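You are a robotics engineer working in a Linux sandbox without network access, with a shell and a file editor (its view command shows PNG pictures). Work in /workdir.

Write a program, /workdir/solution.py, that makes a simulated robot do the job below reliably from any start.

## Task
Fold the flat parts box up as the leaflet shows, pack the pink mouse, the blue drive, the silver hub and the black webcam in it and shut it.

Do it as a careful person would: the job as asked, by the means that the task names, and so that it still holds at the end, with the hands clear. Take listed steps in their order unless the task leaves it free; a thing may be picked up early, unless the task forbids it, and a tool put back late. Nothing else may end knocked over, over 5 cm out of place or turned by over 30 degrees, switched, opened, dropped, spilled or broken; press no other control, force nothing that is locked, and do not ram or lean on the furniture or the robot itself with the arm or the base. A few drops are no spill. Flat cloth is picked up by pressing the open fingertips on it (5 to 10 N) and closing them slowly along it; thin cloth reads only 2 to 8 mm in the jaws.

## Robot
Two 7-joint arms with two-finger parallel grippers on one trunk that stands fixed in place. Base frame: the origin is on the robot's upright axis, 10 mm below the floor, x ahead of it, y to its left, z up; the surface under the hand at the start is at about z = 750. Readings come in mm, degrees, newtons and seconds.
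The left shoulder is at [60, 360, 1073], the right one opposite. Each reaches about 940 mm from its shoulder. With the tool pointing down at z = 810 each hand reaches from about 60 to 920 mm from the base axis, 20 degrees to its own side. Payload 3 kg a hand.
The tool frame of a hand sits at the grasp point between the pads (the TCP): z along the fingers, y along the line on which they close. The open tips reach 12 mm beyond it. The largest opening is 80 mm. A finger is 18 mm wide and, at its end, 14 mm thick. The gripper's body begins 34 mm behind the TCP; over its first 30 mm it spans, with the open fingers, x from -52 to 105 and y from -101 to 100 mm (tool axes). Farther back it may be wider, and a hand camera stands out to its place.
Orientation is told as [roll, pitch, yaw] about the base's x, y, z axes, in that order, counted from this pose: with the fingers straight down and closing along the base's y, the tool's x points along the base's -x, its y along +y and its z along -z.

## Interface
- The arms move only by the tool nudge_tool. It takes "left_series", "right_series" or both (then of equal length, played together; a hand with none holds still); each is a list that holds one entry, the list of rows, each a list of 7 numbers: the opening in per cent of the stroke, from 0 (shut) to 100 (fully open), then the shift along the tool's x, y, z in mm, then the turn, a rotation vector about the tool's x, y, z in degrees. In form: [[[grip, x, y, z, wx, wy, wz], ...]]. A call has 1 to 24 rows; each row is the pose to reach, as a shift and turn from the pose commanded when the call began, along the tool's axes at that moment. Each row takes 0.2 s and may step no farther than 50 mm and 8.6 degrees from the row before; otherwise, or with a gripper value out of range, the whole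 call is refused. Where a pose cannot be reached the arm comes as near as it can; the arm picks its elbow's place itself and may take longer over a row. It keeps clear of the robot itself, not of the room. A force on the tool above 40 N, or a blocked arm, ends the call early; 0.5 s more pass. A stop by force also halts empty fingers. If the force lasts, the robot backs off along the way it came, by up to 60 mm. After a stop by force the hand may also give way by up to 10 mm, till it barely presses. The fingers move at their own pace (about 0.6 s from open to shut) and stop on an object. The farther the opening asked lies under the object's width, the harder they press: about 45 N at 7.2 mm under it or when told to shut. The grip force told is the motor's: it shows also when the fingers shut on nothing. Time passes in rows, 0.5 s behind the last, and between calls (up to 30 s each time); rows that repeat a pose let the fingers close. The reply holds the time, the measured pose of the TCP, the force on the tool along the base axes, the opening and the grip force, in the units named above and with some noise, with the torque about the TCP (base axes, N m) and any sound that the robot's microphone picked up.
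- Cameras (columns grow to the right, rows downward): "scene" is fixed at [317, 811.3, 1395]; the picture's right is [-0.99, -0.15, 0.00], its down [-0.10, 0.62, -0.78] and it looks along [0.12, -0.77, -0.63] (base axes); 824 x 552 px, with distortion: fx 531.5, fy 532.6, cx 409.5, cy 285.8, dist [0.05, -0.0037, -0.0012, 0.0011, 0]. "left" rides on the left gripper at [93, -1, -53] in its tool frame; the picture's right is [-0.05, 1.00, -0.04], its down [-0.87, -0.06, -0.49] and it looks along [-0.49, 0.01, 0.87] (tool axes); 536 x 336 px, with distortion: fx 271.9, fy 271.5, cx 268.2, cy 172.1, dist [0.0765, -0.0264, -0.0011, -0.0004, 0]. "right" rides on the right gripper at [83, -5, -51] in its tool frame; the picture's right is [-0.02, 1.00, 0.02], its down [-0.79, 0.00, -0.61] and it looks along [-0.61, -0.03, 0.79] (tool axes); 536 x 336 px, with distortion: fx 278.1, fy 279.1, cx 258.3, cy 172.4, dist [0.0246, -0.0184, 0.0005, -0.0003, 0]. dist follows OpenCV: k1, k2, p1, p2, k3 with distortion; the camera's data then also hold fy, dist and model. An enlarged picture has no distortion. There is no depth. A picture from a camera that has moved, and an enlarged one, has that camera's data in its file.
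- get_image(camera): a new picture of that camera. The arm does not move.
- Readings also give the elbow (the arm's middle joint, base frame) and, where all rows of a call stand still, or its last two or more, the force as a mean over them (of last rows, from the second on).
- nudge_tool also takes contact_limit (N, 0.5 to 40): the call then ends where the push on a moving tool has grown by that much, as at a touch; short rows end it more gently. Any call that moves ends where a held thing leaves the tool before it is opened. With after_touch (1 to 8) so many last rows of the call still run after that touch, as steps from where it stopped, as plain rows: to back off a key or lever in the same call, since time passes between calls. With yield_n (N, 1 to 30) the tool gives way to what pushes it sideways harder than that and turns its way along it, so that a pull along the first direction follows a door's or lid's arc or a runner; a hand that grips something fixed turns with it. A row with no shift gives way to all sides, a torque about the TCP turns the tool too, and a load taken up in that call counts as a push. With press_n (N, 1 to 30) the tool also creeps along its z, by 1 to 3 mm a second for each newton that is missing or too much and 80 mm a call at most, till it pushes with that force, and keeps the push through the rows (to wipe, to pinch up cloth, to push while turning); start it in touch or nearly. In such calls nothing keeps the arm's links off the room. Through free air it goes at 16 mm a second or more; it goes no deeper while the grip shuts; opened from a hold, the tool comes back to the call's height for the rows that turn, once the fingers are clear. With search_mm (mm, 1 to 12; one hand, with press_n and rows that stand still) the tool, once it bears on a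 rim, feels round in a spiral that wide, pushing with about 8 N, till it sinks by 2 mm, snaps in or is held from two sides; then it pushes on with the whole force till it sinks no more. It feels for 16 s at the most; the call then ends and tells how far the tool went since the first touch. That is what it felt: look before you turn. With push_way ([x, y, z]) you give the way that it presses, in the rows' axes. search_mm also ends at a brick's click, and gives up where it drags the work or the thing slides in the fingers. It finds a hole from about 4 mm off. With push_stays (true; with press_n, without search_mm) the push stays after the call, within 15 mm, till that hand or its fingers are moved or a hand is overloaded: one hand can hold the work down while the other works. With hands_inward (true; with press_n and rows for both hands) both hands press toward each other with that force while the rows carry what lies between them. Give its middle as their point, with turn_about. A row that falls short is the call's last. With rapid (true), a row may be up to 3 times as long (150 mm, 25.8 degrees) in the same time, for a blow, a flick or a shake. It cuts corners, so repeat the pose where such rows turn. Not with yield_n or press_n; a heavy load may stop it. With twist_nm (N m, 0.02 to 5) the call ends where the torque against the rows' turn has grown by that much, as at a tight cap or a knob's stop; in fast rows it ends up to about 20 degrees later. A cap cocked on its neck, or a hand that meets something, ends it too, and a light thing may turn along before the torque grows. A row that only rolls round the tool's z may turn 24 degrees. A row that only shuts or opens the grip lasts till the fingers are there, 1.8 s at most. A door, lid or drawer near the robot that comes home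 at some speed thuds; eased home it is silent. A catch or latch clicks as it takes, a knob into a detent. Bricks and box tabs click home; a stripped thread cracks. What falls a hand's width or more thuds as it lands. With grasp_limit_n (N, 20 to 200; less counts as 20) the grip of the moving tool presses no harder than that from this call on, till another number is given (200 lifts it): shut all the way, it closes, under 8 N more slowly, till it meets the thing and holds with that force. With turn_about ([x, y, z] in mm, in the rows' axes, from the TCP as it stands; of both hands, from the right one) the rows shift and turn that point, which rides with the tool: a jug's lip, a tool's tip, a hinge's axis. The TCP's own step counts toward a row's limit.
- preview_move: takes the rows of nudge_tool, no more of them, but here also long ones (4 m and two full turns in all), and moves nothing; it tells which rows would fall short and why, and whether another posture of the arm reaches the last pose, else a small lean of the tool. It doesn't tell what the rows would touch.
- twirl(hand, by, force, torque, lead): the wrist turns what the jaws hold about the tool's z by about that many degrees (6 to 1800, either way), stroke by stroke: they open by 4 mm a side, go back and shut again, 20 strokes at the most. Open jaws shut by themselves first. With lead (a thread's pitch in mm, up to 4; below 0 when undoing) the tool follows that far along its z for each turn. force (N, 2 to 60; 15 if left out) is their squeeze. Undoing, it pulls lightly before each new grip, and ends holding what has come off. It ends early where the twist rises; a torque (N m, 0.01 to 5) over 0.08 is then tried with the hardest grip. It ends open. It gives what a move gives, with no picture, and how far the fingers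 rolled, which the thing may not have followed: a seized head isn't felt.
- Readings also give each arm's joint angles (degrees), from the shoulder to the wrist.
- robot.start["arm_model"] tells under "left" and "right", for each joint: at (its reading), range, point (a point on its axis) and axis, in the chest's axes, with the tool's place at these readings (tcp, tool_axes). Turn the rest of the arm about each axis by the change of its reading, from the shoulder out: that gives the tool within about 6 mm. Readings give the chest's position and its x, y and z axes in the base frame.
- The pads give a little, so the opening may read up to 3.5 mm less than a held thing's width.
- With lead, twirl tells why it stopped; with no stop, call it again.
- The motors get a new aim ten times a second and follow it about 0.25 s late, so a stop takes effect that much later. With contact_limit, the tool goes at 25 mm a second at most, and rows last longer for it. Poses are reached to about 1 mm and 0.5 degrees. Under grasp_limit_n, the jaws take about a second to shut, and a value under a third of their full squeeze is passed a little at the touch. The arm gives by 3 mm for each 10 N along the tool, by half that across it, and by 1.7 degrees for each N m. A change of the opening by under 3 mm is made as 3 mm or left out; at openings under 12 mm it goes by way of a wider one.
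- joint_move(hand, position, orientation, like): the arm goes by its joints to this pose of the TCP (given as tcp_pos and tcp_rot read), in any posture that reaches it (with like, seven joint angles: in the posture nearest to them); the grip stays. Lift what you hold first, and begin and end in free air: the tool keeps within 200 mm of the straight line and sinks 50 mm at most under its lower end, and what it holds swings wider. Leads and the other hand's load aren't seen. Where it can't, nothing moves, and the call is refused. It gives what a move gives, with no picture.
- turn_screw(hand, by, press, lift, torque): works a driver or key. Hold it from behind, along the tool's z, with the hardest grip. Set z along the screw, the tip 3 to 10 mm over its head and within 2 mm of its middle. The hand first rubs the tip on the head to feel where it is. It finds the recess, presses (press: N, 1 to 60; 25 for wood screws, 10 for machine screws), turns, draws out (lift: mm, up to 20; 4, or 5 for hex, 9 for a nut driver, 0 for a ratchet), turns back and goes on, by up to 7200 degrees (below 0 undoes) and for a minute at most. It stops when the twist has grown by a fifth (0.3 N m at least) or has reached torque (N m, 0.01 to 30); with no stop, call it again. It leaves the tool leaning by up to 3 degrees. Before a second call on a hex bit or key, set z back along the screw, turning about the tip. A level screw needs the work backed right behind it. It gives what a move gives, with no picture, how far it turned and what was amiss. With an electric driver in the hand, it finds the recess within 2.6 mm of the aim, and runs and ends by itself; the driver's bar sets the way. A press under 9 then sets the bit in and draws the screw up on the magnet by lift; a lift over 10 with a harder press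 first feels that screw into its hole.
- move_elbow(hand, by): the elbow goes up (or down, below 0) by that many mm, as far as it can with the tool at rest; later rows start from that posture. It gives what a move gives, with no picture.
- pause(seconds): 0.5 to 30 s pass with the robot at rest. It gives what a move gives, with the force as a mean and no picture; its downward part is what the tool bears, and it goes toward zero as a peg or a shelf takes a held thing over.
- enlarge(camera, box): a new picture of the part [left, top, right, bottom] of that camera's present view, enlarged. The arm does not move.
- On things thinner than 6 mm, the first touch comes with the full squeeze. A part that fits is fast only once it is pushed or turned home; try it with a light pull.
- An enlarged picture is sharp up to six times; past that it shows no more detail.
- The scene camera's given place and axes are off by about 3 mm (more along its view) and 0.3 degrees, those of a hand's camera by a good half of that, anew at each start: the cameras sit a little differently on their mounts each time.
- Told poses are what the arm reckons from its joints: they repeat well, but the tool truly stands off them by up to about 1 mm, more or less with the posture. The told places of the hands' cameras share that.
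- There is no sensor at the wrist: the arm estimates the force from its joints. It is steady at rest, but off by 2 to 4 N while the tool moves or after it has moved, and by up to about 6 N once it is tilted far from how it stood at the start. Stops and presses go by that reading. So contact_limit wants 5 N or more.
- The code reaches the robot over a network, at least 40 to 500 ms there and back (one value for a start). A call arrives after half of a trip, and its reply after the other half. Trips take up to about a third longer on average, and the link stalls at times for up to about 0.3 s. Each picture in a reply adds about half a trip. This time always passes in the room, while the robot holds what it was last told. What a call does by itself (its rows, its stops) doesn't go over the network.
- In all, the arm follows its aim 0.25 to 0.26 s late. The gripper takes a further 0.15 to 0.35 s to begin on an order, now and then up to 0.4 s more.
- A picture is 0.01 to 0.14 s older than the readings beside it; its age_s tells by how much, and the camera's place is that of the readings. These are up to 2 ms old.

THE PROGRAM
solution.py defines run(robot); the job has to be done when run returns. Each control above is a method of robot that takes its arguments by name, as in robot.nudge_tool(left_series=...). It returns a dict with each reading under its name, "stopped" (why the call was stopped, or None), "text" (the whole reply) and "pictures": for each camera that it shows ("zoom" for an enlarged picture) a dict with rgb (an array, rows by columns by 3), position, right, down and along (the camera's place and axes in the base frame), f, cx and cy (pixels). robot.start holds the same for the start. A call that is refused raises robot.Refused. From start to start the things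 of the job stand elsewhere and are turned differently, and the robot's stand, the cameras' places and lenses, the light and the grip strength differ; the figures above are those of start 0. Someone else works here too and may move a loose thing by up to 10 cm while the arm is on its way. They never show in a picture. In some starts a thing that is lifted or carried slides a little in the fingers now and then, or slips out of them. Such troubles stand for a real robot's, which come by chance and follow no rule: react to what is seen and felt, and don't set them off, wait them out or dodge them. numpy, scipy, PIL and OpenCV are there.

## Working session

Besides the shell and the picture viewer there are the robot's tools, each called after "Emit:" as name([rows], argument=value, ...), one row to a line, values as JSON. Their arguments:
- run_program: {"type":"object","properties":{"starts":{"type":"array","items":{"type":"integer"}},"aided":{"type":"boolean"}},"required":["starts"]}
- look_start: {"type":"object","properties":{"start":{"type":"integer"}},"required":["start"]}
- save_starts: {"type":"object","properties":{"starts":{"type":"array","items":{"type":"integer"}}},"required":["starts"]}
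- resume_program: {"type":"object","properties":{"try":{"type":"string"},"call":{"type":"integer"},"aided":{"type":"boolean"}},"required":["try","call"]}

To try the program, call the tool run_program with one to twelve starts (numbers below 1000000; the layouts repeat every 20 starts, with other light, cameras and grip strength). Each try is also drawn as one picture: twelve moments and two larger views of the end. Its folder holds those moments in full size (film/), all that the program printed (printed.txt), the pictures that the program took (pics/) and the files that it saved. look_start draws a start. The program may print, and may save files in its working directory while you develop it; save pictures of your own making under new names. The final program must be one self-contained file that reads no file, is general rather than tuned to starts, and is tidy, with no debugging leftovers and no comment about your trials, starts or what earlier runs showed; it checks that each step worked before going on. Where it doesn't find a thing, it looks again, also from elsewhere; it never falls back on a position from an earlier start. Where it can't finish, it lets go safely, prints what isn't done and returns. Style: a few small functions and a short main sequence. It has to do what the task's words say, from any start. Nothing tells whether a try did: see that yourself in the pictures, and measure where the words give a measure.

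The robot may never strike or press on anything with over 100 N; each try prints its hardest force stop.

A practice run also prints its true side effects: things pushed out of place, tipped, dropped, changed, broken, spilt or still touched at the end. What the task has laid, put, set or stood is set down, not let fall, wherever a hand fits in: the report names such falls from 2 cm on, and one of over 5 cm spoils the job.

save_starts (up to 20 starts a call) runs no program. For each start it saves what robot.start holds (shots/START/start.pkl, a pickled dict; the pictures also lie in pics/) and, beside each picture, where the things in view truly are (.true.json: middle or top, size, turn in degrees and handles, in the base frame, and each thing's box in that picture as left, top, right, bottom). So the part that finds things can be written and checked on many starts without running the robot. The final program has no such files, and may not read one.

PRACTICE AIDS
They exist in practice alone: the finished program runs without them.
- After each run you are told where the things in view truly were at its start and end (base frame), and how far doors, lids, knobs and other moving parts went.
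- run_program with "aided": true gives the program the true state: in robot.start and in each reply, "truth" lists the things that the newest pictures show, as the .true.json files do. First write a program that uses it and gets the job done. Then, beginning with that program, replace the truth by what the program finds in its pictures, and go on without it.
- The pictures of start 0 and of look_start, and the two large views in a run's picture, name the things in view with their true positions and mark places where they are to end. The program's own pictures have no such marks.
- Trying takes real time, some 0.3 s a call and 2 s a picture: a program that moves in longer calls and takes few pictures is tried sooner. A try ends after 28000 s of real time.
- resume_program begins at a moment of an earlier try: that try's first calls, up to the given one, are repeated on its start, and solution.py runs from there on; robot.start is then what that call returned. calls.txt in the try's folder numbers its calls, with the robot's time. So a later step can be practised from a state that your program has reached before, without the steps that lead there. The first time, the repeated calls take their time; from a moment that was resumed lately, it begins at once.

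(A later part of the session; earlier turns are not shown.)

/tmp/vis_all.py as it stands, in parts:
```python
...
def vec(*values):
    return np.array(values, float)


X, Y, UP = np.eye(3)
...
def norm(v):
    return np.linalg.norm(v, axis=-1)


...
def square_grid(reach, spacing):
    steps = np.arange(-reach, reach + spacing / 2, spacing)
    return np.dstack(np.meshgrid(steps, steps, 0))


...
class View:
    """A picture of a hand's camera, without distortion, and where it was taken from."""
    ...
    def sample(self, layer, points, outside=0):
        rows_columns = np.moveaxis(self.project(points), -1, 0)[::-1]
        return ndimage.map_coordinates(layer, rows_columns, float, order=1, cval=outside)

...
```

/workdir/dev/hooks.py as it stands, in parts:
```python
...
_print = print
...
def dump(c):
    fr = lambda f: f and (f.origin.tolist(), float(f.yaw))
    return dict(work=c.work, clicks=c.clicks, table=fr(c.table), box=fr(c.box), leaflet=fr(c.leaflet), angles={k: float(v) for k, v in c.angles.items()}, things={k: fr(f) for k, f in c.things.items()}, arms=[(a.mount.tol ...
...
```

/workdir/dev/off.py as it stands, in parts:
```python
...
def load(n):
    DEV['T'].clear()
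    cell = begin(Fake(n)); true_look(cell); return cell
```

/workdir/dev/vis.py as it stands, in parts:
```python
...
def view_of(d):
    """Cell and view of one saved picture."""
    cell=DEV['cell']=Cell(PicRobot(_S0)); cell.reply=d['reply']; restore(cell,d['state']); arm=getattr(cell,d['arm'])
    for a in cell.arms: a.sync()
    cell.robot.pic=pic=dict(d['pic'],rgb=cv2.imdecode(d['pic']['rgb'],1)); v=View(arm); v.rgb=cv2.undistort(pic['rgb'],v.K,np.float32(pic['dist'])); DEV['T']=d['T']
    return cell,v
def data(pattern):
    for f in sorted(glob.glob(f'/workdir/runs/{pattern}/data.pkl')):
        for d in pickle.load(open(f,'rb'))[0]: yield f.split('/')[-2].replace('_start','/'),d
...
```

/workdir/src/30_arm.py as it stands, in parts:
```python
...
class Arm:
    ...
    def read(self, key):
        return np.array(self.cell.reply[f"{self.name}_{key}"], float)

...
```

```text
truly, parts that move: flat parts box back wall turns from 90 (shut) to 0 (open) degrees: -0 at the start, -1.4 to 90.6 on the way, 87.4 at the end; flat parts box left side turns from 90 (shut) to 0 (open) degrees: 0 at the start, 0 to 160.2 on the way, 90.1 at the end; flat parts box left back ear turns from 90 (shut) to 0 (open) degrees: 0 at the start, -71.5 to 150.7 on the way, 89.4 at the end; flat parts box right side turns from 90 (shut) to 0 (open) degrees: 0 at the start, 0 to 162.2 on the way, 90.1 at the end; flat parts box right back ear turns from 90 (shut) to 0 (open) degrees: 0 at the start, -77.8 to 169.5 on the way, 89.4 at the end; flat parts box front wall turns from 90 (shut) to 0 (open) degrees: -0 at the start, -0.1 to 90.6 on the way, 89.4 at the end; flat parts box lid turns from 90 (shut) to 0 (open) degrees: 0 at the start, -2.3 to 95.1 on the way, 95.1 at the end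; flat parts box wall top turns from 90 (shut) to 0 (open) degrees: -0 at the start, -0 to 98.4 on the way, 85.9 at the end
The box is folded, packed and shut.

start 195: the program ran to its end; ended at 1194 s after 689 calls; force stops 0; side effects: none; picture: runs/129_start195/film.png
truly, at the start (base frame, mm): flat parts box middle [583.0, 200.0, 748.0], turned 56.0 degrees; pink mouse middle [664.0, -153.0, 760.0], turned 27.0 degrees; flat parts box inside top [581.0, 201.0, 749.0], turned 56.0 degrees; blue drive middle [748.0, -90.0, 755.0], turned -114.0 degrees; silver hub middle [642.0, -46.0, 756.0], turned 67.0 degrees; black webcam middle [508.0, -176.0, 759.0], turned 42.0 degrees; flat parts box back wall middle [497.0, 259.0, 748.0], turned to -0.0 degrees (shut 90.0, open 0.0); flat parts box right back ear middle [567.0, 361.0, 748.0], turned to 0.0 degrees (shut 90.0, open 0.0); flat parts box lid middle [415.0, 315.0, 748.0], turned to -0.0 degrees (shut 90.0, open 0.0); flat parts box right side middle [653.0, 302.0, 748.0], turned to -0.0 degrees (shut 90.0, open 0.0); flat parts box left back ear middle [427.0, 156.0, 748.0], turned to 0.0 degrees (shut 90.0, open 0.0); flat parts box right lid wing middle [477.0, 411.0, 748.0], turned to 0.0 degrees (shut 90.0, open 0.0); flat parts box left side middle [513.0, 97.0, 748.0], turned to 0.0 degrees (shut 90.0, open 0.0); flat parts box left lid wing middle [348.0, 222.0, 748.0], turned to 0.0 degrees (shut 90.0, open 0.0); flat parts box front wall middle [669.0, 141.0, 748.0], turned to -0.0 degrees (shut 90.0, open 0.0); flat parts box lid flap middle [337.0, 368.0, 748.0], turned to -0.0 degrees (shut 90.0, open 0.0)
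truly, at the end (base frame, mm): flat parts box inside top [558.0, 143.0, 749.0], turned -8.0 degrees; flat parts box back wall middle [569.0, 224.0, 770.0], turned to 87.3 degrees (shut 90.0, open 0.0); flat parts box left lid wing middle [463.0, 160.0, 772.0], turned to 91.4 degrees (shut 90.0, open 0.0)
truly, parts that move: flat parts box back wall turns from 90 (shut) to 0 (open) degrees: -0 at the start, -1.5 to 90.6 on the way, 87.3 at the end; flat parts box right back ear turns from 90 (shut) to 0 (open) degrees: 0 at the start, -69.6 to 171 on the way, 89.4 at the end; flat parts box lid turns from 90 (shut) to 0 (open) degrees: -0 at the start, -2.4 to 95.1 on the way, 95.1 at the end; flat parts box right side turns from 90 (shut) to 0 (open) degrees: -0 at the start, -0 to 160.9 on the way, 90.3 at the end; flat parts box left back ear turns from 90 (shut) to 0 (open) degrees: 0 at the start, -48.3 to 153.1 on the way, 89.4 at the end; flat parts box right lid wing turns from 90 (shut) to 0 (open) degrees: 0 at the start, 0 to 166.9 on the way, 91.5 at the end; flat parts box left side turns from 90 (shut) to 0 (open) degrees: 0 at the start, 0 to 154.9 on the way, 89.8 at the end; flat parts box left lid wing turns from 90 (shut) to 0 (open) degrees: 0 at the start, 0 to 168.9 on the way, 91.4 at the end
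The box is folded, packed and shut.

start 196: the program ran to its end; ended at 1387 s after 733 calls; force stops 0; side effects: none; picture: runs/129_start196/film.png
truly, at the start (base frame, mm): flat parts box middle [560.0, 222.0, 746.0], turned 36.0 degrees; pink mouse middle [633.0, -204.0, 759.0], turned -68.0 degrees; flat parts box inside top [559.0, 223.0, 747.0], turned 36.0 degrees; blue drive middle [522.0, -35.0, 753.0], turned -16.0 degrees; silver hub middle [666.0, -88.0, 754.0], turned 84.0 degrees; black webcam middle [490.0, -149.0, 757.0], turned -169.0 degrees; flat parts box back wall middle [500.0, 307.0, 746.0], turned to -0.0 degrees (shut 90.0, open 0.0); flat parts box right side middle [661.0, 294.0, 746.0], turned to 0.0 degrees (shut 90.0, open 0.0); flat parts box front wall middle [621.0, 137.0, 746.0], turned to -0.0 degrees (shut 90.0, open 0.0); flat parts box right back ear middle [601.0, 378.0, 746.0], turned to 0.0 degrees (shut 90.0, open 0.0); flat parts box wall top middle [636.0, 116.0, 746.0], turned to -0.0 degrees (shut 90.0, open 0.0); flat parts box left side middle [459.0, 150.0, 746.0], turned to 0.0 degrees (shut 90.0, open 0.0); flat parts box right front ear middle [723.0, 207.0, 746.0], turned to -0.0 degrees (shut 90.0, open 0.0); flat parts box inner wall middle [651.0, 95.0, 746.0], turned to 0.0 degrees (shut 90.0, open 0.0); flat parts box left back ear middle [399.0, 234.0, 746.0], turned to 0.0 degrees (shut 90.0, open 0.0); flat parts box left front ear middle [521.0, 63.0, 746.0], turned to -0.0 degrees (shut 90.0, open 0.0)
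truly, at the end (base frame, mm): flat parts box inside top [507.0, 155.0, 747.0], turned -6.0 degrees; flat parts box left back ear middle [440.0, 239.0, 768.0], turned to 89.4 degrees (shut 90.0, open 0.0); flat parts box back wall middle [516.0, 235.0, 769.0], turned to 87.4 degrees (shut 90.0, open 0.0); flat parts box left lid wing middle [412.0, 168.0, 770.0], turned to 95.0 degrees (shut 90.0, open 0.0); flat parts box lid middle [508.0, 160.0, 788.0], turned to 95.1 degrees (shut 90.0, open 0.0); flat parts box left side middle [406.0, 164.0, 769.0], turned to 90.1 degrees (shut 90.0, open 0.0)
truly, parts that move: flat parts box back wall turns from 90 (shut) to 0 (open) degrees: -0 at the start, -1.4 to 90.6 on the way, 87.4 at the end; flat parts box right side turns from 90 (shut) to 0 (open) degrees: 0 at the start, 0 to 162.3 on the way, 90.1 at the end; flat parts box front wall turns from 90 (shut) to 0 (open) degrees: -0 at the start, -0.3 to 90.7 on the way, 89.4 at the end; flat parts box right back ear turns from 90 (shut) to 0 (open) degrees: 0 at the start, -78.6 to 170.2 on the way, 89.4 at the end; flat parts box wall top turns from 90 (shut) to 0 (open) degrees: -0 at the start, -0 to 98.4 on the way, 86.7 at the end; flat parts box left side turns from 90 (shut) to 0 (open) degrees: 0 at the start, 0 to 160.1 on the way, 90.1 at the end; flat parts box right front ear turns from 90 (shut) to 0 (open) degrees: -0 at the start, -77.8 to 151.5 on the way, 89.6 at the end; flat parts box inner wall turns from 90 (shut) to 0 (open) degrees: 0 at the start, 0 to 108.4 on the way, 92.5 at the end
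raise right side failed: the right side springs back
The box is folded, packed and shut.

start 197: the program ran to its end; ended at 2891 s after 1445 calls; force stops 3, the hardest at 49 N; side effects: silver hub was let fall 4 cm into its place; picture: runs/129_start197/film.png
truly, at the start (base frame, mm): flat parts box middle [518.0, 16.0, 740.0], turned -23.0 degrees; pink mouse middle [631.0, -185.0, 754.0], turned 101.0 degrees; flat parts box inside top [519.0, 18.0, 742.0], turned -23.0 degrees; blue drive middle [373.0, -176.0, 747.0], turned -147.0 degrees; silver hub middle [588.0, -366.0, 747.0], turned -155.0 degrees; black webcam middle [405.0, -311.0, 752.0], turned -49.0 degrees; flat parts box left side middle [404.0, 64.0, 740.0], turned to 0.0 degrees (shut 90.0, open 0.0); flat parts box left front ear middle [363.0, -34.0, 740.0], turned to -0.0 degrees (shut 90.0, open 0.0); flat parts box left back ear middle [444.0, 160.0, 740.0], turned to 0.0 degrees (shut 90.0, open 0.0); flat parts box front wall middle [478.0, -80.0, 740.0], turned to -0.0 degrees (shut 90.0, open 0.0); flat parts box wall top middle [468.0, -104.0, 740.0], turned to -0.0 degrees (shut 90.0, open 0.0); flat parts box back wall middle [559.0, 113.0, 740.0], turned to -0.0 degrees (shut 90.0, open 0.0); flat parts box inner wall middle [458.0, -127.0, 740.0], turned to 0.0 degrees (shut 90.0, open 0.0); flat parts box right front ear middle [591.0, -130.0, 740.0], turned to -0.0 degrees (shut 90.0, open 0.0); flat parts box left lid wing middle [493.0, 251.0, 740.0], turned to 0.0 degrees (shut 90.0, open 0.0); flat parts box right side middle [633.0, -32.0, 740.0], turned to 0.0 degrees (shut 90.0, open 0.0)
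truly, at the end (base frame, mm): flat parts box middle [533.0, 145.0, 740.0], turned -13.0 degrees; pink mouse middle [479.0, 138.0, 757.0], turned 26.0 degrees; flat parts box inside top [533.0, 147.0, 742.0], turned -13.0 degrees; blue drive middle [524.0, 198.0, 750.0], turned 167.0 degrees; silver hub middle [580.0, -359.0, 754.0], turned -130.0 degrees; black webcam middle [405.0, -311.0, 752.0], turned -49.0 degrees; flat parts box wall top middle [516.0, 69.0, 786.0], turned to 86.1 degrees (shut 90.0, open 0.0); flat parts box inner wall middle [516.0, 73.0, 764.0], turned to 93.0 degrees (shut 90.0, open 0.0); flat parts box front wall middle [515.0, 66.0, 763.0], turned to 89.4 degrees (shut 90.0, open 0.0); flat parts box left side middle [434.0, 168.0, 763.0], turned to 90.5 degrees (shut 90.0, open 0.0); flat parts box right side middle [632.0, 123.0, 763.0], turned to 90.4 degrees (shut 90.0, open 0.0); flat parts box right back ear middle [624.0, 206.0, 763.0], turned to 87.8 degrees (shut 90.0, open 0.0); flat parts box left back ear middle [476.0, 240.0, 763.0], turned to 86.4 degrees (shut 90.0, open 0.0); flat parts box back wall middle [556.0, 247.0, 744.0], turned to 10.0 degrees (shut 90.0, open 0.0); flat parts box lid middle [577.0, 342.0, 761.0], turned to -0.6 degrees (shut 90.0, open 0.0); flat parts box left lid wing middle [483.0, 363.0, 778.0], turned to 92.8 degrees (shut 90.0, open 0.0)
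truly, parts that move: flat parts box left side turns from 90 (shut) to 0 (open) degrees: 0 at the start, 0 to 160.3 on the way, 90.5 at the end; flat parts box left front ear turns from 90 (shut) to 0 (open) degrees: -0 at the start, -68.6 to 170.4 on the way, 89.6 at the end; flat parts box left back ear turns from 90 (shut) to 0 (open) degrees: 0 at the start, -71.4 to 150.4 on the way, 86.4 at the end; flat parts box front wall turns from 90 (shut) to 0 (open) degrees: -0 at the start, -0.2 to 90.8 on the way, 89.4 at the end; flat parts box wall top turns from 90 (shut) to 0 (open) degrees: -0 at the start, -0 to 98.2 on the way, 86.1 at the end; flat parts box back wall turns from 90 (shut) to 0 (open) degrees: -0 at the start, -1.4 to 79.8 on the way, 10 at the end; flat parts box inner wall turns from 90 (shut) to 0 (open) degrees: 0 at the start, 0 to 109.1 on the way, 93 at the end; flat parts box right front ear turns from 90 (shut) to 0 (open) degrees: -0 at the start, -77.5 to 152.6 on the way, 89.6 at the end
put in: pink mouse failed: the pink mouse is not in the fingers
put in: silver hub failed: the silver hub is not in the fingers
put in: silver hub failed: the silver hub is nowhere to be seen
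put in: silver hub failed: the silver hub is nowhere to be seen
pack: silver hub failed: the silver hub is not in the box
put in: silver hub failed: the right arm stopped in row 5 (right hand): the force on the tool passed its limit at 40 N (the readings are from after the stop); the commanded pose is now the measured one
put in: silver hub failed: the silver hub is nowhere to be seen
put in: silver hub failed: the silver hub is nowhere to be seen
pack: silver hub failed: the silver hub is not in the box
put in: silver hub failed: the right arm stopped in row 3 (right hand): the force on the tool passed its limit at 40 N (the readings are from after the stop); the commanded pose is now the measured one
put in: silver hub failed: the silver hub is nowhere to be seen
put in: silver hub failed: the silver hub is nowhere to be seen
pack: silver hub failed: the silver hub is not in the box
put in: silver hub failed: the silver hub is nowhere to be seen
put in: silver hub failed: the silver hub is nowhere to be seen
put in: silver hub failed: the silver hub is nowhere to be seen
pack: silver hub failed: the silver hub is not in the box
put in: silver hub failed: the right arm stopped in row 4 (right hand): the force on the tool passed its limit at 49 N (the readings are from after the stop); the commanded pose is now the measured one
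put in: silver hub failed: the silver hub is nowhere to be seen
put in: silver hub failed: the silver hub is nowhere to be seen
pack: silver hub failed: the silver hub is not in the box
Not done: pack: silver hub; pack: black webcam; shut; park

start 199: the program ran to its end; ended at 1342 s after 725 calls; force stops 1, the hardest at 40 N; side effects: none; picture: runs/129_start199/film.png
truly, at the start (base frame, mm): flat parts box middle [489.0, 233.0, 746.0], turned -5.0 degrees; pink mouse middle [491.0, -108.0, 761.0], turned -3.0 degrees; flat parts box inside top [489.0, 235.0, 748.0], turned -5.0 degrees; blue drive middle [434.0, 4.0, 753.0], turned -40.0 degrees; silver hub middle [394.0, -79.0, 753.0], turned -39.0 degrees; black webcam middle [662.0, -43.0, 758.0], turned -126.0 degrees; flat parts box right back ear middle [622.0, 325.0, 746.0], turned to 0.0 degrees (shut 90.0, open 0.0); flat parts box back wall middle [498.0, 337.0, 746.0], turned to -0.0 degrees (shut 90.0, open 0.0); flat parts box right side middle [613.0, 222.0, 746.0], turned to 0.0 degrees (shut 90.0, open 0.0); box leaflet middle [830.0, 300.0, 878.0], turned -91.0 degrees; flat parts box right lid wing middle [621.0, 428.0, 746.0], turned to 0.0 degrees (shut 90.0, open 0.0); flat parts box lid middle [507.0, 436.0, 746.0], turned to 0.0 degrees (shut 90.0, open 0.0); flat parts box right front ear middle [603.0, 116.0, 746.0], turned to -0.0 degrees (shut 90.0, open 0.0); flat parts box front wall middle [480.0, 129.0, 746.0], turned to -0.0 degrees (shut 90.0, open 0.0); flat parts box left back ear middle [375.0, 348.0, 746.0], turned to 0.0 degrees (shut 90.0, open 0.0); flat parts box inner wall middle [475.0, 78.0, 746.0], turned to 0.0 degrees (shut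 90.0, open 0.0)
truly, at the end (base frame, mm): flat parts box inside top [507.0, 150.0, 748.0], turned -5.0 degrees; flat parts box back wall middle [513.0, 231.0, 769.0], turned to 87.4 degrees (shut 90.0, open 0.0); flat parts box lid middle [507.0, 155.0, 788.0], turned to 95.1 degrees (shut 90.0, open 0.0); flat parts box left lid wing middle [411.0, 161.0, 771.0], turned to 93.1 degrees (shut 90.0, open 0.0)
truly, parts that move: flat parts box right back ear turns from 90 (shut) to 0 (open) degrees: 0 at the start, -76.4 to 169.3 on the way, 89.4 at the end; flat parts box back wall turns from 90 (shut) to 0 (open) degrees: -0 at the start, -1.4 to 90.6 on the way, 87.4 at the end; flat parts box right side turns from 90 (shut) to 0 (open) degrees: 0 at the start, 0 to 162.2 on the way, 90.3 at the end; flat parts box right lid wing turns from 90 (shut) to 0 (open) degrees: 0 at the start, 0 to 170.1 on the way, 92.9 at the end; flat parts box lid turns from 90 (shut) to 0 (open) degrees: 0 at the start, -2.2 to 95.1 on the way, 95.1 at the end; flat parts box right front ear turns from 90 (shut) to 0 (open) degrees: -0 at the start, -76.1 to 150.9 on the way, 89.6 at the end; flat parts box front wall turns from 90 (shut) to 0 (open) degrees: -0 at the start, -0.1 to 90.7 on the way, 89.4 at the end; flat parts box left back ear turns from 90 (shut) to 0 (open) degrees: 0 at the start, -63.5 to 149.1 on the way, 89.4 at the end
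flatten side: left side failed: the right arm stopped in row 5 (right hand): the force on the tool passed its limit at 40 N (the readings are from after the stop); the commanded pose is now the measured one
The box is folded, packed and shut.

start 186: the program ran to its end; ended at 1362 s after 696 calls; force stops 0; side effects: none; picture: runs/129_start186/film.png
truly, at the start (base frame, mm): flat parts box middle [587.0, 218.0, 747.0], turned -11.0 degrees; pink mouse middle [399.0, -247.0, 760.0], turned 4.0 degrees; flat parts box inside top [587.0, 219.0, 749.0], turned -11.0 degrees; blue drive middle [555.0, -117.0, 754.0], turned -115.0 degrees; silver hub middle [470.0, -36.0, 755.0], turned -119.0 degrees; black webcam middle [652.0, -151.0, 759.0], turned -47.0 degrees; flat parts box left side middle [465.0, 242.0, 747.0], turned to 0.0 degrees (shut 90.0, open 0.0); flat parts box left front ear middle [444.0, 138.0, 747.0], turned to -0.0 degrees (shut 90.0, open 0.0); flat parts box front wall middle [567.0, 115.0, 747.0], turned to -0.0 degrees (shut 90.0, open 0.0); flat parts box wall top middle [561.0, 90.0, 747.0], turned to -0.0 degrees (shut 90.0, open 0.0); flat parts box inner wall middle [556.0, 65.0, 747.0], turned to 0.0 degrees (shut 90.0, open 0.0); flat parts box left back ear middle [486.0, 344.0, 747.0], turned to 0.0 degrees (shut 90.0, open 0.0); flat parts box back wall middle [608.0, 320.0, 747.0], turned to -0.0 degrees (shut 90.0, open 0.0); flat parts box right side middle [709.0, 193.0, 747.0], turned to 0.0 degrees (shut 90.0, open 0.0); flat parts box right front ear middle [688.0, 89.0, 747.0], turned to -0.0 degrees (shut 90.0, open 0.0); flat parts box left lid wing middle [516.0, 442.0, 747.0], turned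 to 0.0 degrees (shut 90.0, open 0.0)
truly, at the end (base frame, mm): flat parts box inside top [532.0, 146.0, 749.0], turned -13.0 degrees; flat parts box back wall middle [550.0, 225.0, 770.0], turned to 87.4 degrees (shut 90.0, open 0.0); flat parts box left lid wing middle [439.0, 170.0, 772.0], turned to 94.1 degrees (shut 90.0, open 0.0); flat parts box left side middle [432.0, 167.0, 770.0], turned to 90.1 degrees (shut 90.0, open 0.0)
truly, parts that move: flat parts box left side turns from 90 (shut) to 0 (open) degrees: 0 at the start, 0 to 160.2 on the way, 90.1 at the end; flat parts box left front ear turns from 90 (shut) to 0 (open) degrees: -0 at the start, -68.9 to 169.1 on the way, 89.6 at the end; flat parts box front wall turns from 90 (shut) to 0 (open) degrees: -0 at the start, -0.7 to 90.6 on the way, 89.4 at the end; flat parts box wall top turns from 90 (shut) to 0 (open) degrees: -0 at the start, -0 to 98.4 on the way, 86.6 at the end; flat parts box inner wall turns from 90 (shut) to 0 (open) degrees: 0 at the start, 0 to 107.4 on the way, 92.6 at the end; flat parts box left back ear turns from 90 (shut) to 0 (open) degrees: 0 at the start, -71.6 to 149.7 on the way, 89.4 at the end; flat parts box back wall turns from 90 (shut) to 0 (open) degrees: -0 at the start, -1.4 to 90.6 on the way, 87.4 at the end; flat parts box right side turns from 90 (shut) to 0 (open) degrees: 0 at the start, 0 to 152.7 on the way, 90.1 at the end
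The box is folded, packed and shut.

start 192: the program ran to its end; ended at 1271 s after 699 calls; force stops 0; side effects: none; picture: runs/129_start192/film.png
truly, at the start (base frame, mm): flat parts box middle [391.0, 219.0, 740.0], turned 3.0 degrees; pink mouse middle [449.0, -101.0, 755.0], turned -125.0 degrees; flat parts box inside top [391.0, 221.0, 741.0], turned 3.0 degrees; blue drive middle [458.0, -7.0, 747.0], turned -22.0 degrees; silver hub middle [618.0, -48.0, 747.0], turned -4.0 degrees; black webcam middle [589.0, 108.0, 752.0], turned 20.0 degrees; flat parts box inner wall middle [398.0, 63.0, 740.0], turned to 0.0 degrees (shut 90.0, open 0.0); flat parts box wall top middle [397.0, 89.0, 740.0], turned to -0.0 degrees (shut 90.0, open 0.0); flat parts box right front ear middle [520.0, 118.0, 740.0], turned to -0.0 degrees (shut 90.0, open 0.0); flat parts box front wall middle [396.0, 115.0, 740.0], turned to -0.0 degrees (shut 90.0, open 0.0); flat parts box right side middle [515.0, 225.0, 740.0], turned to 0.0 degrees (shut 90.0, open 0.0); flat parts box right back ear middle [510.0, 328.0, 740.0], turned to 0.0 degrees (shut 90.0, open 0.0); flat parts box back wall middle [386.0, 323.0, 740.0], turned to -0.0 degrees (shut 90.0, open 0.0); flat parts box right lid wing middle [495.0, 430.0, 740.0], turned to 0.0 degrees (shut 90.0, open 0.0); box leaflet middle [767.0, 302.0, 871.0], turned -76.0 degrees; flat parts box lid middle [381.0, 422.0, 740.0], turned to 0.0 degrees (shut 90.0, open 0.0)
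truly, at the end (base frame, mm): flat parts box inside top [416.0, 348.0, 741.0], turned -5.0 degrees; flat parts box back wall middle [422.0, 429.0, 763.0], turned to 87.4 degrees (shut 90.0, open 0.0); flat parts box left back ear middle [346.0, 431.0, 762.0], turned to 89.4 degrees (shut 90.0, open 0.0); flat parts box lid middle [416.0, 354.0, 782.0], turned to 95.1 degrees (shut 90.0, open 0.0); flat parts box right lid wing middle [512.0, 344.0, 764.0], turned to 92.4 degrees (shut 90.0, open 0.0); flat parts box right side middle [517.0, 339.0, 763.0], turned to 90.3 degrees (shut 90.0, open 0.0); flat parts box left lid wing middle [320.0, 359.0, 764.0], turned to 93.8 degrees (shut 90.0, open 0.0); flat parts box left side middle [315.0, 355.0, 763.0], turned to 90.6 degrees (shut 90.0, open 0.0); flat parts box wall top middle [409.0, 268.0, 785.0], turned to 86.2 degrees (shut 90.0, open 0.0); flat parts box lid flap middle [410.0, 277.0, 760.0], turned to 84.5 degrees (shut 90.0, open 0.0); flat parts box inner wall middle [410.0, 272.0, 763.0], turned to 93.0 degrees (shut 90.0, open 0.0); flat parts box front wall middle [409.0, 265.0, 763.0], turned to 89.4 degrees (shut 90.0, open 0.0); box leaflet middle [767.0, 302.0, 871.0], turned -76.0 degrees
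truly, parts that move: flat parts box inner wall turns from 90 (shut) to 0 (open) degrees: 0 at the start, 0 to 109.7 on the way, 93 at the end; flat parts box wall top turns from 90 (shut) to 0 (open) degrees: -0 at the start, -0 to 98.1 on the way, 86.2 at the end; flat parts box right front ear turns from 90 (shut) to 0 (open) degrees: -0 at the start, -77.1 to 150.7 on the way, 89.6 at the end; flat parts box front wall turns from 90 (shut) to 0 (open) degrees: -0 at the start, -0.1 to 90.9 on the way, 89.4 at the end; flat parts box right side turns from 90 (shut) to 0 (open) degrees: 0 at the start, 0 to 162.5 on the way, 90.3 at the end; flat parts box right back ear turns from 90 (shut) to 0 (open) degrees: 0 at the start, -77.4 to 171.8 on the way, 89.4 at the end; flat parts box back wall turns from 90 (shut) to 0 (open) degrees: -0 at the start, -1.4 to 90.6 on the way, 87.4 at the end; flat parts box right lid wing turns from 90 (shut) to 0 (open) degrees: 0 at the start, 0 to 169.3 on the way, 92.4 at the end
The box is folded, packed and shut.

start 198: the program ran to its end; ended at 1425 s after 717 calls; force stops 0; side effects: none; picture: runs/129_start198/film.png
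truly, at the start (base frame, mm): flat parts box middle [489.0, 290.0, 749.0], turned 3.0 degrees; pink mouse middle [360.0, 57.0, 763.0], turned -171.0 degrees; flat parts box inside top [489.0, 291.0, 750.0], turned 3.0 degrees; blue drive middle [541.0, 39.0, 755.0], turned -10.0 degrees; silver hub middle [467.0, -138.0, 756.0], turned 119.0 degrees; black webcam middle [627.0, 33.0, 760.0], turned -67.0 degrees; flat parts box back wall middle [483.0, 394.0, 749.0], turned to -0.0 degrees (shut 90.0, open 0.0); flat parts box lid middle [478.0, 493.0, 749.0], turned to 0.0 degrees (shut 90.0, open 0.0); flat parts box right back ear middle [607.0, 400.0, 749.0], turned to 0.0 degrees (shut 90.0, open 0.0); flat parts box right lid wing middle [592.0, 502.0, 749.0], turned to 0.0 degrees (shut 90.0, open 0.0); flat parts box left back ear middle [360.0, 386.0, 749.0], turned to 0.0 degrees (shut 90.0, open 0.0); flat parts box left lid wing middle [364.0, 489.0, 749.0], turned to 0.0 degrees (shut 90.0, open 0.0); flat parts box lid flap middle [473.0, 587.0, 749.0], turned to 0.0 degrees (shut 90.0, open 0.0); flat parts box right side middle [613.0, 296.0, 749.0], turned to 0.0 degrees (shut 90.0, open 0.0); flat parts box left side middle [365.0, 283.0, 749.0], turned to 0.0 degrees (shut 90.0, open 0.0); flat parts box inner wall middle [497.0, 134.0, 749.0], turned to 0.0 degrees (shut 90.0, open 0.0)
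truly, at the end (base frame, mm): flat parts box inside top [454.0, 254.0, 750.0], turned -10.0 degrees; flat parts box left back ear middle [392.0, 342.0, 771.0], turned to 89.4 degrees (shut 90.0, open 0.0); flat parts box back wall middle [468.0, 333.0, 771.0], turned to 87.4 degrees (shut 90.0, open 0.0); flat parts box lid middle [455.0, 259.0, 790.0], turned to 95.1 degrees (shut 90.0, open 0.0); flat parts box left lid wing middle [361.0, 272.0, 773.0], turned to 95.2 degrees (shut 90.0, open 0.0); flat parts box left side middle [354.0, 269.0, 771.0], turned to 90.0 degrees (shut 90.0, open 0.0); flat parts box right side middle [554.0, 235.0, 771.0], turned to 90.2 degrees (shut 90.0, open 0.0); flat parts box wall top middle [441.0, 174.0, 794.0], turned to 85.8 degrees (shut 90.0, open 0.0); flat parts box lid flap middle [442.0, 183.0, 769.0], turned to 84.5 degrees (shut 90.0, open 0.0); flat parts box inner wall middle [442.0, 178.0, 772.0], turned to 93.3 degrees (shut 90.0, open 0.0); flat parts box front wall middle [440.0, 171.0, 771.0], turned to 89.4 degrees (shut 90.0, open 0.0)
truly, parts that move: flat parts box back wall turns from 90 (shut) to 0 (open) degrees: -0 at the start, -1.4 to 90.6 on the way, 87.4 at the end; flat parts box lid turns from 90 (shut) to 0 (open) degrees: 0 at the start, -2.2 to 95.1 on the way, 95.1 at the end; flat parts box right back ear turns from 90 (shut) to 0 (open) degrees: 0 at the start, -77 to 171.7 on the way, 89.4 at the end; flat parts box right lid wing turns from 90 (shut) to 0 (open) degrees: 0 at the start, 0 to 171.9 on the way, 95.3 at the end; flat parts box left back ear turns from 90 (shut) to 0 (open) degrees: 0 at the start, -71.7 to 150.5 on the way, 89.4 at the end; flat parts box left lid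 wing turns from 90 (shut) to 0 (open) degrees: 0 at the start, 0 to 169.5 on the way, 95.2 at the end; flat parts box lid flap turns from 90 (shut) to 0 (open) degrees: 0 at the start, -0.2 to 101.6 on the way, 84.5 at the end; flat parts box right side turns from 90 (shut) to 0 (open) degrees: 0 at the start, 0 to 161.9 on the way, 90.2 at the end
put in: pink mouse failed: the pink mouse is not in the fingers
The box is folded, packed and shut.

start 184: the program ran to its end; ended at 1278 s after 688 calls; force stops 0; side effects: none; picture: runs/129_start184/film.png
truly, at the start (base frame, mm): flat parts box middle [688.0, 201.0, 740.0], turned -8.0 degrees; pink mouse middle [567.0, -206.0, 755.0], turned 26.0 degrees; flat parts box inside top [688.0, 202.0, 742.0], turned -8.0 degrees; blue drive middle [813.0, -132.0, 747.0], turned 157.0 degrees; silver hub middle [558.0, -102.0, 748.0], turned -19.0 degrees; black webcam middle [678.0, -19.0, 751.0], turned -13.0 degrees; flat parts box left side middle [565.0, 218.0, 740.0], turned to 0.0 degrees (shut 90.0, open 0.0); flat parts box left front ear middle [550.0, 112.0, 740.0], turned to -0.0 degrees (shut 90.0, open 0.0); flat parts box left back ear middle [580.0, 321.0, 740.0], turned to 0.0 degrees (shut 90.0, open 0.0); flat parts box front wall middle [673.0, 97.0, 740.0], turned to -0.0 degrees (shut 90.0, open 0.0); flat parts box wall top middle [669.0, 72.0, 740.0], turned to -0.0 degrees (shut 90.0, open 0.0); flat parts box inner wall middle [666.0, 47.0, 740.0], turned to 0.0 degrees (shut 90.0, open 0.0); flat parts box back wall middle [703.0, 304.0, 740.0], turned to -0.0 degrees (shut 90.0, open 0.0); flat parts box left lid wing middle [604.0, 421.0, 740.0], turned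 to 0.0 degrees (shut 90.0, open 0.0); flat parts box right side middle [811.0, 183.0, 740.0], turned to 0.0 degrees (shut 90.0, open 0.0); flat parts box right front ear middle [795.0, 77.0, 740.0], turned to -0.0 degrees (shut 90.0, open 0.0)
truly, at the end (base frame, mm): flat parts box middle [614.0, 136.0, 740.0], turned 2.0 degrees; flat parts box inside top [614.0, 138.0, 742.0], turned 2.0 degrees; flat parts box back wall middle [610.0, 219.0, 763.0], turned to 87.4 degrees (shut 90.0, open 0.0)
truly, parts that move: flat parts box left side turns from 90 (shut) to 0 (open) degrees: 0 at the start, 0 to 160.5 on the way, 90.1 at the end; flat parts box left front ear turns from 90 (shut) to 0 (open) degrees: -0 at the start, -69.1 to 171.4 on the way, 89.6 at the end; flat parts box left back ear turns from 90 (shut) to 0 (open) degrees: 0 at the start, -72 to 151.4 on the way, 89.4 at the end; flat parts box front wall turns from 90 (shut) to 0 (open) degrees: -0 at the start, -0.1 to 90.8 on the way, 89.4 at the end; flat parts box wall top turns from 90 (shut) to 0 (open) degrees: -0 at the start, -0 to 98.1 on the way, 84.4 at the end; flat parts box inner wall turns from 90 (shut) to 0 (open) degrees: 0 at the start, 0 to 111.7 on the way, 94.7 at the end; flat parts box back wall turns from 90 (shut) to 0 (open) degrees: -0 at the start, -1.5 to 90.6 on the way, 87.4 at the end; flat parts box left lid wing turns from 90 (shut) to 0 (open) degrees: 0 at the start, 0 to 165.8 on the way, 93 at the end
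The box is folded, packed and shut.
```

```bash
cd /workdir
grep -n get_image runs/129_start197/calls.txt | awk '$1+0>590 && $1+0<700' | cut -c1-40 | tr '\n' ';'; ls runs/129_start197/pics/*.png | xargs -n1 basename | sort -n | awk '$1+0>640 && $1+0<800' | tr '\n' ' '; cat dev/mont.py
```

```text
602:602 1046.5 s get_image;604:604 1048.2 s get_image;606:606 1059.7 s get_image;608:608 1061.4 s get_image;620:620 1085.0 s get_image;622:622 1086.7 s get_image;624:624 1093.1 s get_image;626:626 1095.5 s get_image;638:638 1114.0 s get_image;640:640 1115.9 s get_image;643:643 1125.8 s get_image;645:645 1128.5 s get_image;647:647 1132.2 s get_image;650:650 1139.1 s get_image;653:653 1146.0 s get_image;656:656 1152.7 s get_image;659:659 1159.8 s get_image;661:661 1164.5 s get_image;663:663 1169.1 s get_image;665:665 1171.0 s get_image;667:667 1174.7 s get_image;670:670 1181.7 s get_image;673:673 1189.3 s get_image;676:676 1197.2 s get_image;679:679 1206.1 s get_image;681:681 1210.9 s get_image;685:685 1220.8 s get_image;687:687 1222.7 s get_image;690:690 1231.1 s get_image;692:692 1233.0 s get_image;694:694 1236.8 s get_image;697:697 1243.8 s get_image;641_right.png 643_right.png 655_right.png 657_right.png 659_right.png 661_right.png 674_right.png 676_right.png 678_right.png 680_right.png 692_left.png 694_left.png 698_right.png 700_right.png 702_right.png 705_left.png 708_right.png 711_left.png 714_right.png 716_right.png 718_right.png 720_right.png 722_right.png 725_left.png 729_right.png 732_left.png 735_right.png 737_right.png 741_left.png 743_left.png 746_right.png 748_right.png 750_right.png 753_left.png 757_right.png 760_left.png 763_right.png 765_right.png 767_right.png 769_right.png 771_right.png 773_right.png 775_right.png 778_left.png 781_right.png 784_left.png 788_right.png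 790_right.png 792_right.png 794_right.png 796_right.png 799_left.png #!/usr/bin/env python3
"""mont.py [run] [cols] [width] [first] [last]: montage of a run's pictures -> pics/m.png"""
import sys,glob,cv2,numpy as np,os
a=sys.argv[1:]
runs=sorted(glob.glob('/workdir/runs/*'),key=lambda d:int(os.path.basename(d).split('_')[0]))
d=runs[-1] if not a or a[0]=='-' else [r for r in runs if int(os.path.basename(r).split('_')[0])==int(a[0])][0]
cols=int(a[1]) if len(a)>1 else 3; w=int(a[2]) if len(a)>2 else 500
fs=sorted(f for f in glob.glob(d+'/pics/*.png') if not os.path.basename(f).startswith('000'))
if len(a)>3 and ',' in a[3]: fs=[fs[int(i)] for i in a[3].split(',') if i]
else: fs=fs[int(a[3]) if len(a)>3 else 0:int(a[4]) if len(a)>4 else None]
ims=[]
for f in fs:
    im=cv2.imread(f); im=cv2.resize(im,(w,w*2//3),interpolation=cv2.INTER_AREA)
    im=np.clip(im*min(2.5,200/np.percentile(im,95)),0,255).astype('u1')
    cv2.putText(im,os.path.basename(f)[:-4],(3,14),0,.5,(0,255,255)); ims.append(im)
while len(ims)%cols: ims.append(ims[0]*0)
cv2.imwrite('/workdir/pics/m.png',np.vstack([np.hstack(ims[i:i+cols]) for i in range(0,len(ims),cols)])); print(d,len(fs))
```

```bash
cd /workdir && python3 - <<'E'
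from PIL import Image
n=['698_right','700_right','702_right','708_right','714_right','737_right']
m=Image.new('RGB',(536*3,672))
for k,f in enumerate(n): m.paste(Image.open(f'/workdir/runs/129_start197/pics/{f}.png').convert('RGB'),(k%3*536,k//3*336))
m.save('/tmp/h197.png')
E
cat dev/evspot.py dev/vis.py; cat runs/129_start197/pics/698_right.json
```

```text
exec(open('/workdir/dev/vis.py').read())
from collections import defaultdict
R=defaultdict(list)
for r,d in data(sys.argv[1]):
    if not (d['tag'][1].startswith('pack') or d['tag'][0]=='lookouts' and d['n']<12): continue
    cell,v=view_of(d); cell.box.origin[2]=POSES[int(r.split('/')[1])%20][2]-1.5 if d['n']<12 else cell.box.origin[2]
    for n in THINGS:
        if n not in d['T']: continue
        c=vec(*d['T'][n]['centre'][:2],cell.box.origin[2]); vis=v.sample(v.seen,c+square_grid(35,35).reshape(-1,3)+UP*15).min()>.5
        s,f=spot(v,n,v.camera.origin+v.camera.R[:,2]*(v.camera.origin[2]-c[2])/-v.camera.R[2,2],300)
        if f is None: continue
        e=norm(f.origin-c)
        if e<15 and vis: R[n,'true'].append((round(s,2),round(e,1),r,d['n']))
        elif e>40 and n in d['fresh']: R[n,'false',vis].append((-round(s,2),round(e),r,d['n']))
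        elif e>40: R[n,'false','stale'].append((-round(s,2),round(e),r,d['n']))
for k,l in sorted(R.items(),key=str): print(k,len(l),[tuple(map(str,x)) for x in sorted(l)[:4]],max(x[1] for x in l) if k[1]=='true' else '')
import pickle, glob, time, sys, json
src=''.join(open(f).read() for f in sorted(glob.glob('/workdir/src/*.py')))+open('/workdir/dev/hooks.py').read()
open('/tmp/vis_all.py','w').write(src); exec(compile(src,'/tmp/vis_all.py','exec'))
View.__init__=_view_init
class PicRobot:
    def __init__(s,start): s.start=start
    def get_image(s,camera): return {'pictures':{camera:s.pic}}
def start_of(n): return pickle.load(open(f'/workdir/shots/{n%20}/start.pkl','rb'))
_S0=start_of(0)
def view_of(d):
    """Cell and view of one saved picture."""
    cell=DEV['cell']=Cell(PicRobot(_S0)); cell.reply=d['reply']; restore(cell,d['state']); arm=getattr(cell,d['arm'])
    for a in cell.arms: a.sync()
    cell.robot.pic=pic=dict(d['pic'],rgb=cv2.imdecode(d['pic']['rgb'],1)); v=View(arm); v.rgb=cv2.undistort(pic['rgb'],v.K,np.float32(pic['dist'])); DEV['T']=d['T']
    return cell,v
def data(pattern):
    for f in sorted(glob.glob(f'/workdir/runs/{pattern}/data.pkl')):
        for d in pickle.load(open(f,'rb'))[0]: yield f.split('/')[-2].replace('_start','/'),d
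def show(items,cols=3,name='m',scale=1):
    ims=[]
    for v,pts,*txt in items:
        im=np.clip(v.rgb[...,::-1]*1.4,0,255).astype(np.uint8).copy(); im[v.seen==0]//=2
        for u in v.project(pts):
            if np.abs(u).max()<2000: cv2.circle(im,tuple(np.int32(np.round(u))),1,(0,0,255),-1)
        if txt: cv2.putText(im,txt[0],(4,22),0,.7,(255,0,0),2)
        ims.append(cv2.resize(im,None,fx=scale,fy=scale,interpolation=cv2.INTER_AREA))
    while len(ims)%cols: ims.append(ims[0]*0)
    cv2.imwrite(f'/workdir/pics/{name}.png',np.vstack([np.hstack(ims[i:i+cols]) for i in range(0,len(ims),cols)]))
```

View /tmp/h197.png

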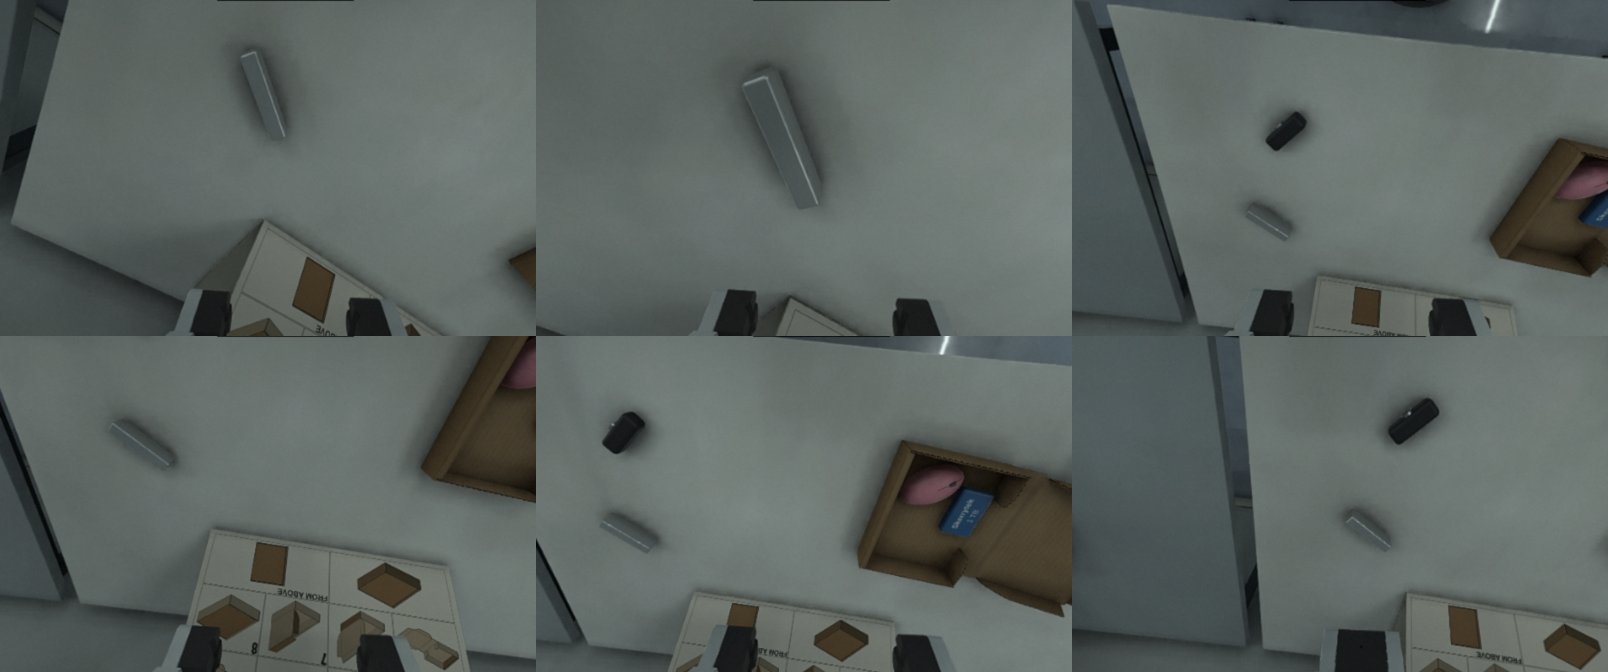

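```bash
cd /workdir && export OMP_NUM_THREADS=1 && cat > dev/hubset.py <<'E'
"""collect pictures of the hub"""
exec(open('/workdir/dev/vis.py').read())
S=[]
for pat in ('121_*','123_*','124_*','125_*','126_*','127_*'):
  for r,d in data(pat):
    t=d['T'].get('silver hub')
    if not t or 'silver hub' not in d['fresh'] or not d['tag'][1].startswith(('pack sh','pack bw')): continue
    z=d['state']['box'][0][2]; c=vec(*t['centre'][:2],z); inb=norm(c-d['state']['box'][0])<90
    if norm((d['pic']['position']-c)[:2])>200: continue
    d['T']={'silver hub':t}; S.append((r,d,c,t['yaw'],inb,t['centre'][2]-z-3*inb>12.5 or t.get('tilt',0)>45))
import json
base=[s for s in S][0][1]
for n in (698,700,702,708,714,716,718,720,737):
    j=json.load(open(f'/workdir/runs/129_start197/pics/{n}_right.json')); rgb=cv2.imread(f'/workdir/runs/129_start197/pics/{n}_right.png')[...,::-1].copy()
    pic={k:np.array(v) if isinstance(v,list) else v for k,v in j.items()}; pic['rgb']=cv2.imencode('.png',rgb)[1]
    st=pickle.loads(pickle.dumps(base['state'])); st['box']=([533,145,738.5],-13); st['arms']=[([0]*7,None,50)]*2
    S.append(('129/197',dict(base,n=n,arm='right',pic=pic,state=st,nomask=1),vec(580,-359,738.5),-130,False,True))
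pickle.dump(S,open('/tmp/hub.pkl','wb'))
_print(len(S),[(r,d['n'],bool(i)) for r,d,c,y,i,o in S if o])
E
python3 dev/hubset.py; cat > dev/hubv.py <<'E'
exec(open('/workdir/dev/vis.py').read())
S=pickle.load(open('/tmp/hub.pkl','rb')); _mr=View.mask_robot
def V(d):
    View.mask_robot=(lambda s:None) if d.get('nomask') else _mr
    return view_of(d)[1]
def ortho(v,L,c,lev=13): return v.sample(np.float32(L),c+square_grid(75,1)+UP*lev)
E
cat > /tmp/h1.py <<'E'
exec(open('/workdir/dev/hubv.py').read())
O=[s for s in S if s[5]]; pick=[]; seen={}
for s in O:
    k=(s[0],s[4]); seen[k]=seen.get(k,0)+1
    if seen[k]<=2: pick.append(s)
pick=pick[:8]+[s for s in S if not s[5] and not s[4]][::45][:3]
cols=[]
for r,d,c,y,i,o in pick:
    v=V(d); b,re_,ye=v.tint; g=ndimage.gaussian_gradient_magnitude(b,.7)
    rgb=np.dstack([ortho(v,v.rgb[...,k],c) for k in (2,1,0)])*1.4
    L=[rgb]+[np.dstack([x]*3) for x in (128-ortho(v,cv2.GaussianBlur(re_+ye,(0,0),1.5),c)*1000,ortho(v,g,c)*5000)]
    cols.append(np.vstack(L))
cv2.imwrite('/workdir/pics/m.png',np.clip(np.hstack(cols),0,255).astype('u1'))
E
python3 /tmp/h1.py
```

```text
505 [('123/105', 643, False), ('123/105', 645, False), ('123/105', 653, False), ('123/105', 661, False), ('123/105', 663, False), ('123/105', 671, False), ('123/105', 679, False), ('123/105', 681, False), ('123/105', 689, False), ('123/105', 697, False), ('123/105', 699, False), ('123/105', 707, False), ('123/105', 715, False), ('123/105', 717, False), ('123/105', 725, False), ('123/105', 738, False), ('123/105', 740, False), ('123/105', 748, False), ('123/105', 756, False), ('123/105', 758, False), ('123/105', 766, False), ('123/105', 774, False), ('123/105', 776, False), ('123/105', 784, False), ('123/105', 792, False), ('123/105', 794, False), ('123/105', 802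, False), ('123/105', 810, False), ('123/105', 812, False), ('123/105', 820, False), ('123/105', 833, False), ('123/105', 835, False), ('123/105', 843, False), ('123/105', 851, False), ('123/105', 853, False), ('123/105', 861, False), ('123/105', 869, False), ('123/105', 871, False), ('123/105', 879, False), ('123/105', 887, False), ('123/105', 889, False), ('123/105', 897, False), ('123/105', 905, False), ('123/105', 907, False), ('123/105', 915, False), ('126/155', 653, False), ('126/155', 655, False), ('126/155', 657, False), ('126/155', 659, False), ('126/155', 661, False), ('126/155', 663, False), ('126/155', 675, True), ('126/155', 677, True), ('126/155', 693, True), ('126/155', 695, True), ('129/197', 698, False), ('129/197', 700, False), ('129/197', 702, False), ('129/197', 708, False), ('129/197', 714, False), ('129/197', 716, False), ('129/197', 718, False), ('129/197', 720, False), ('129/197', 737, False)]
```

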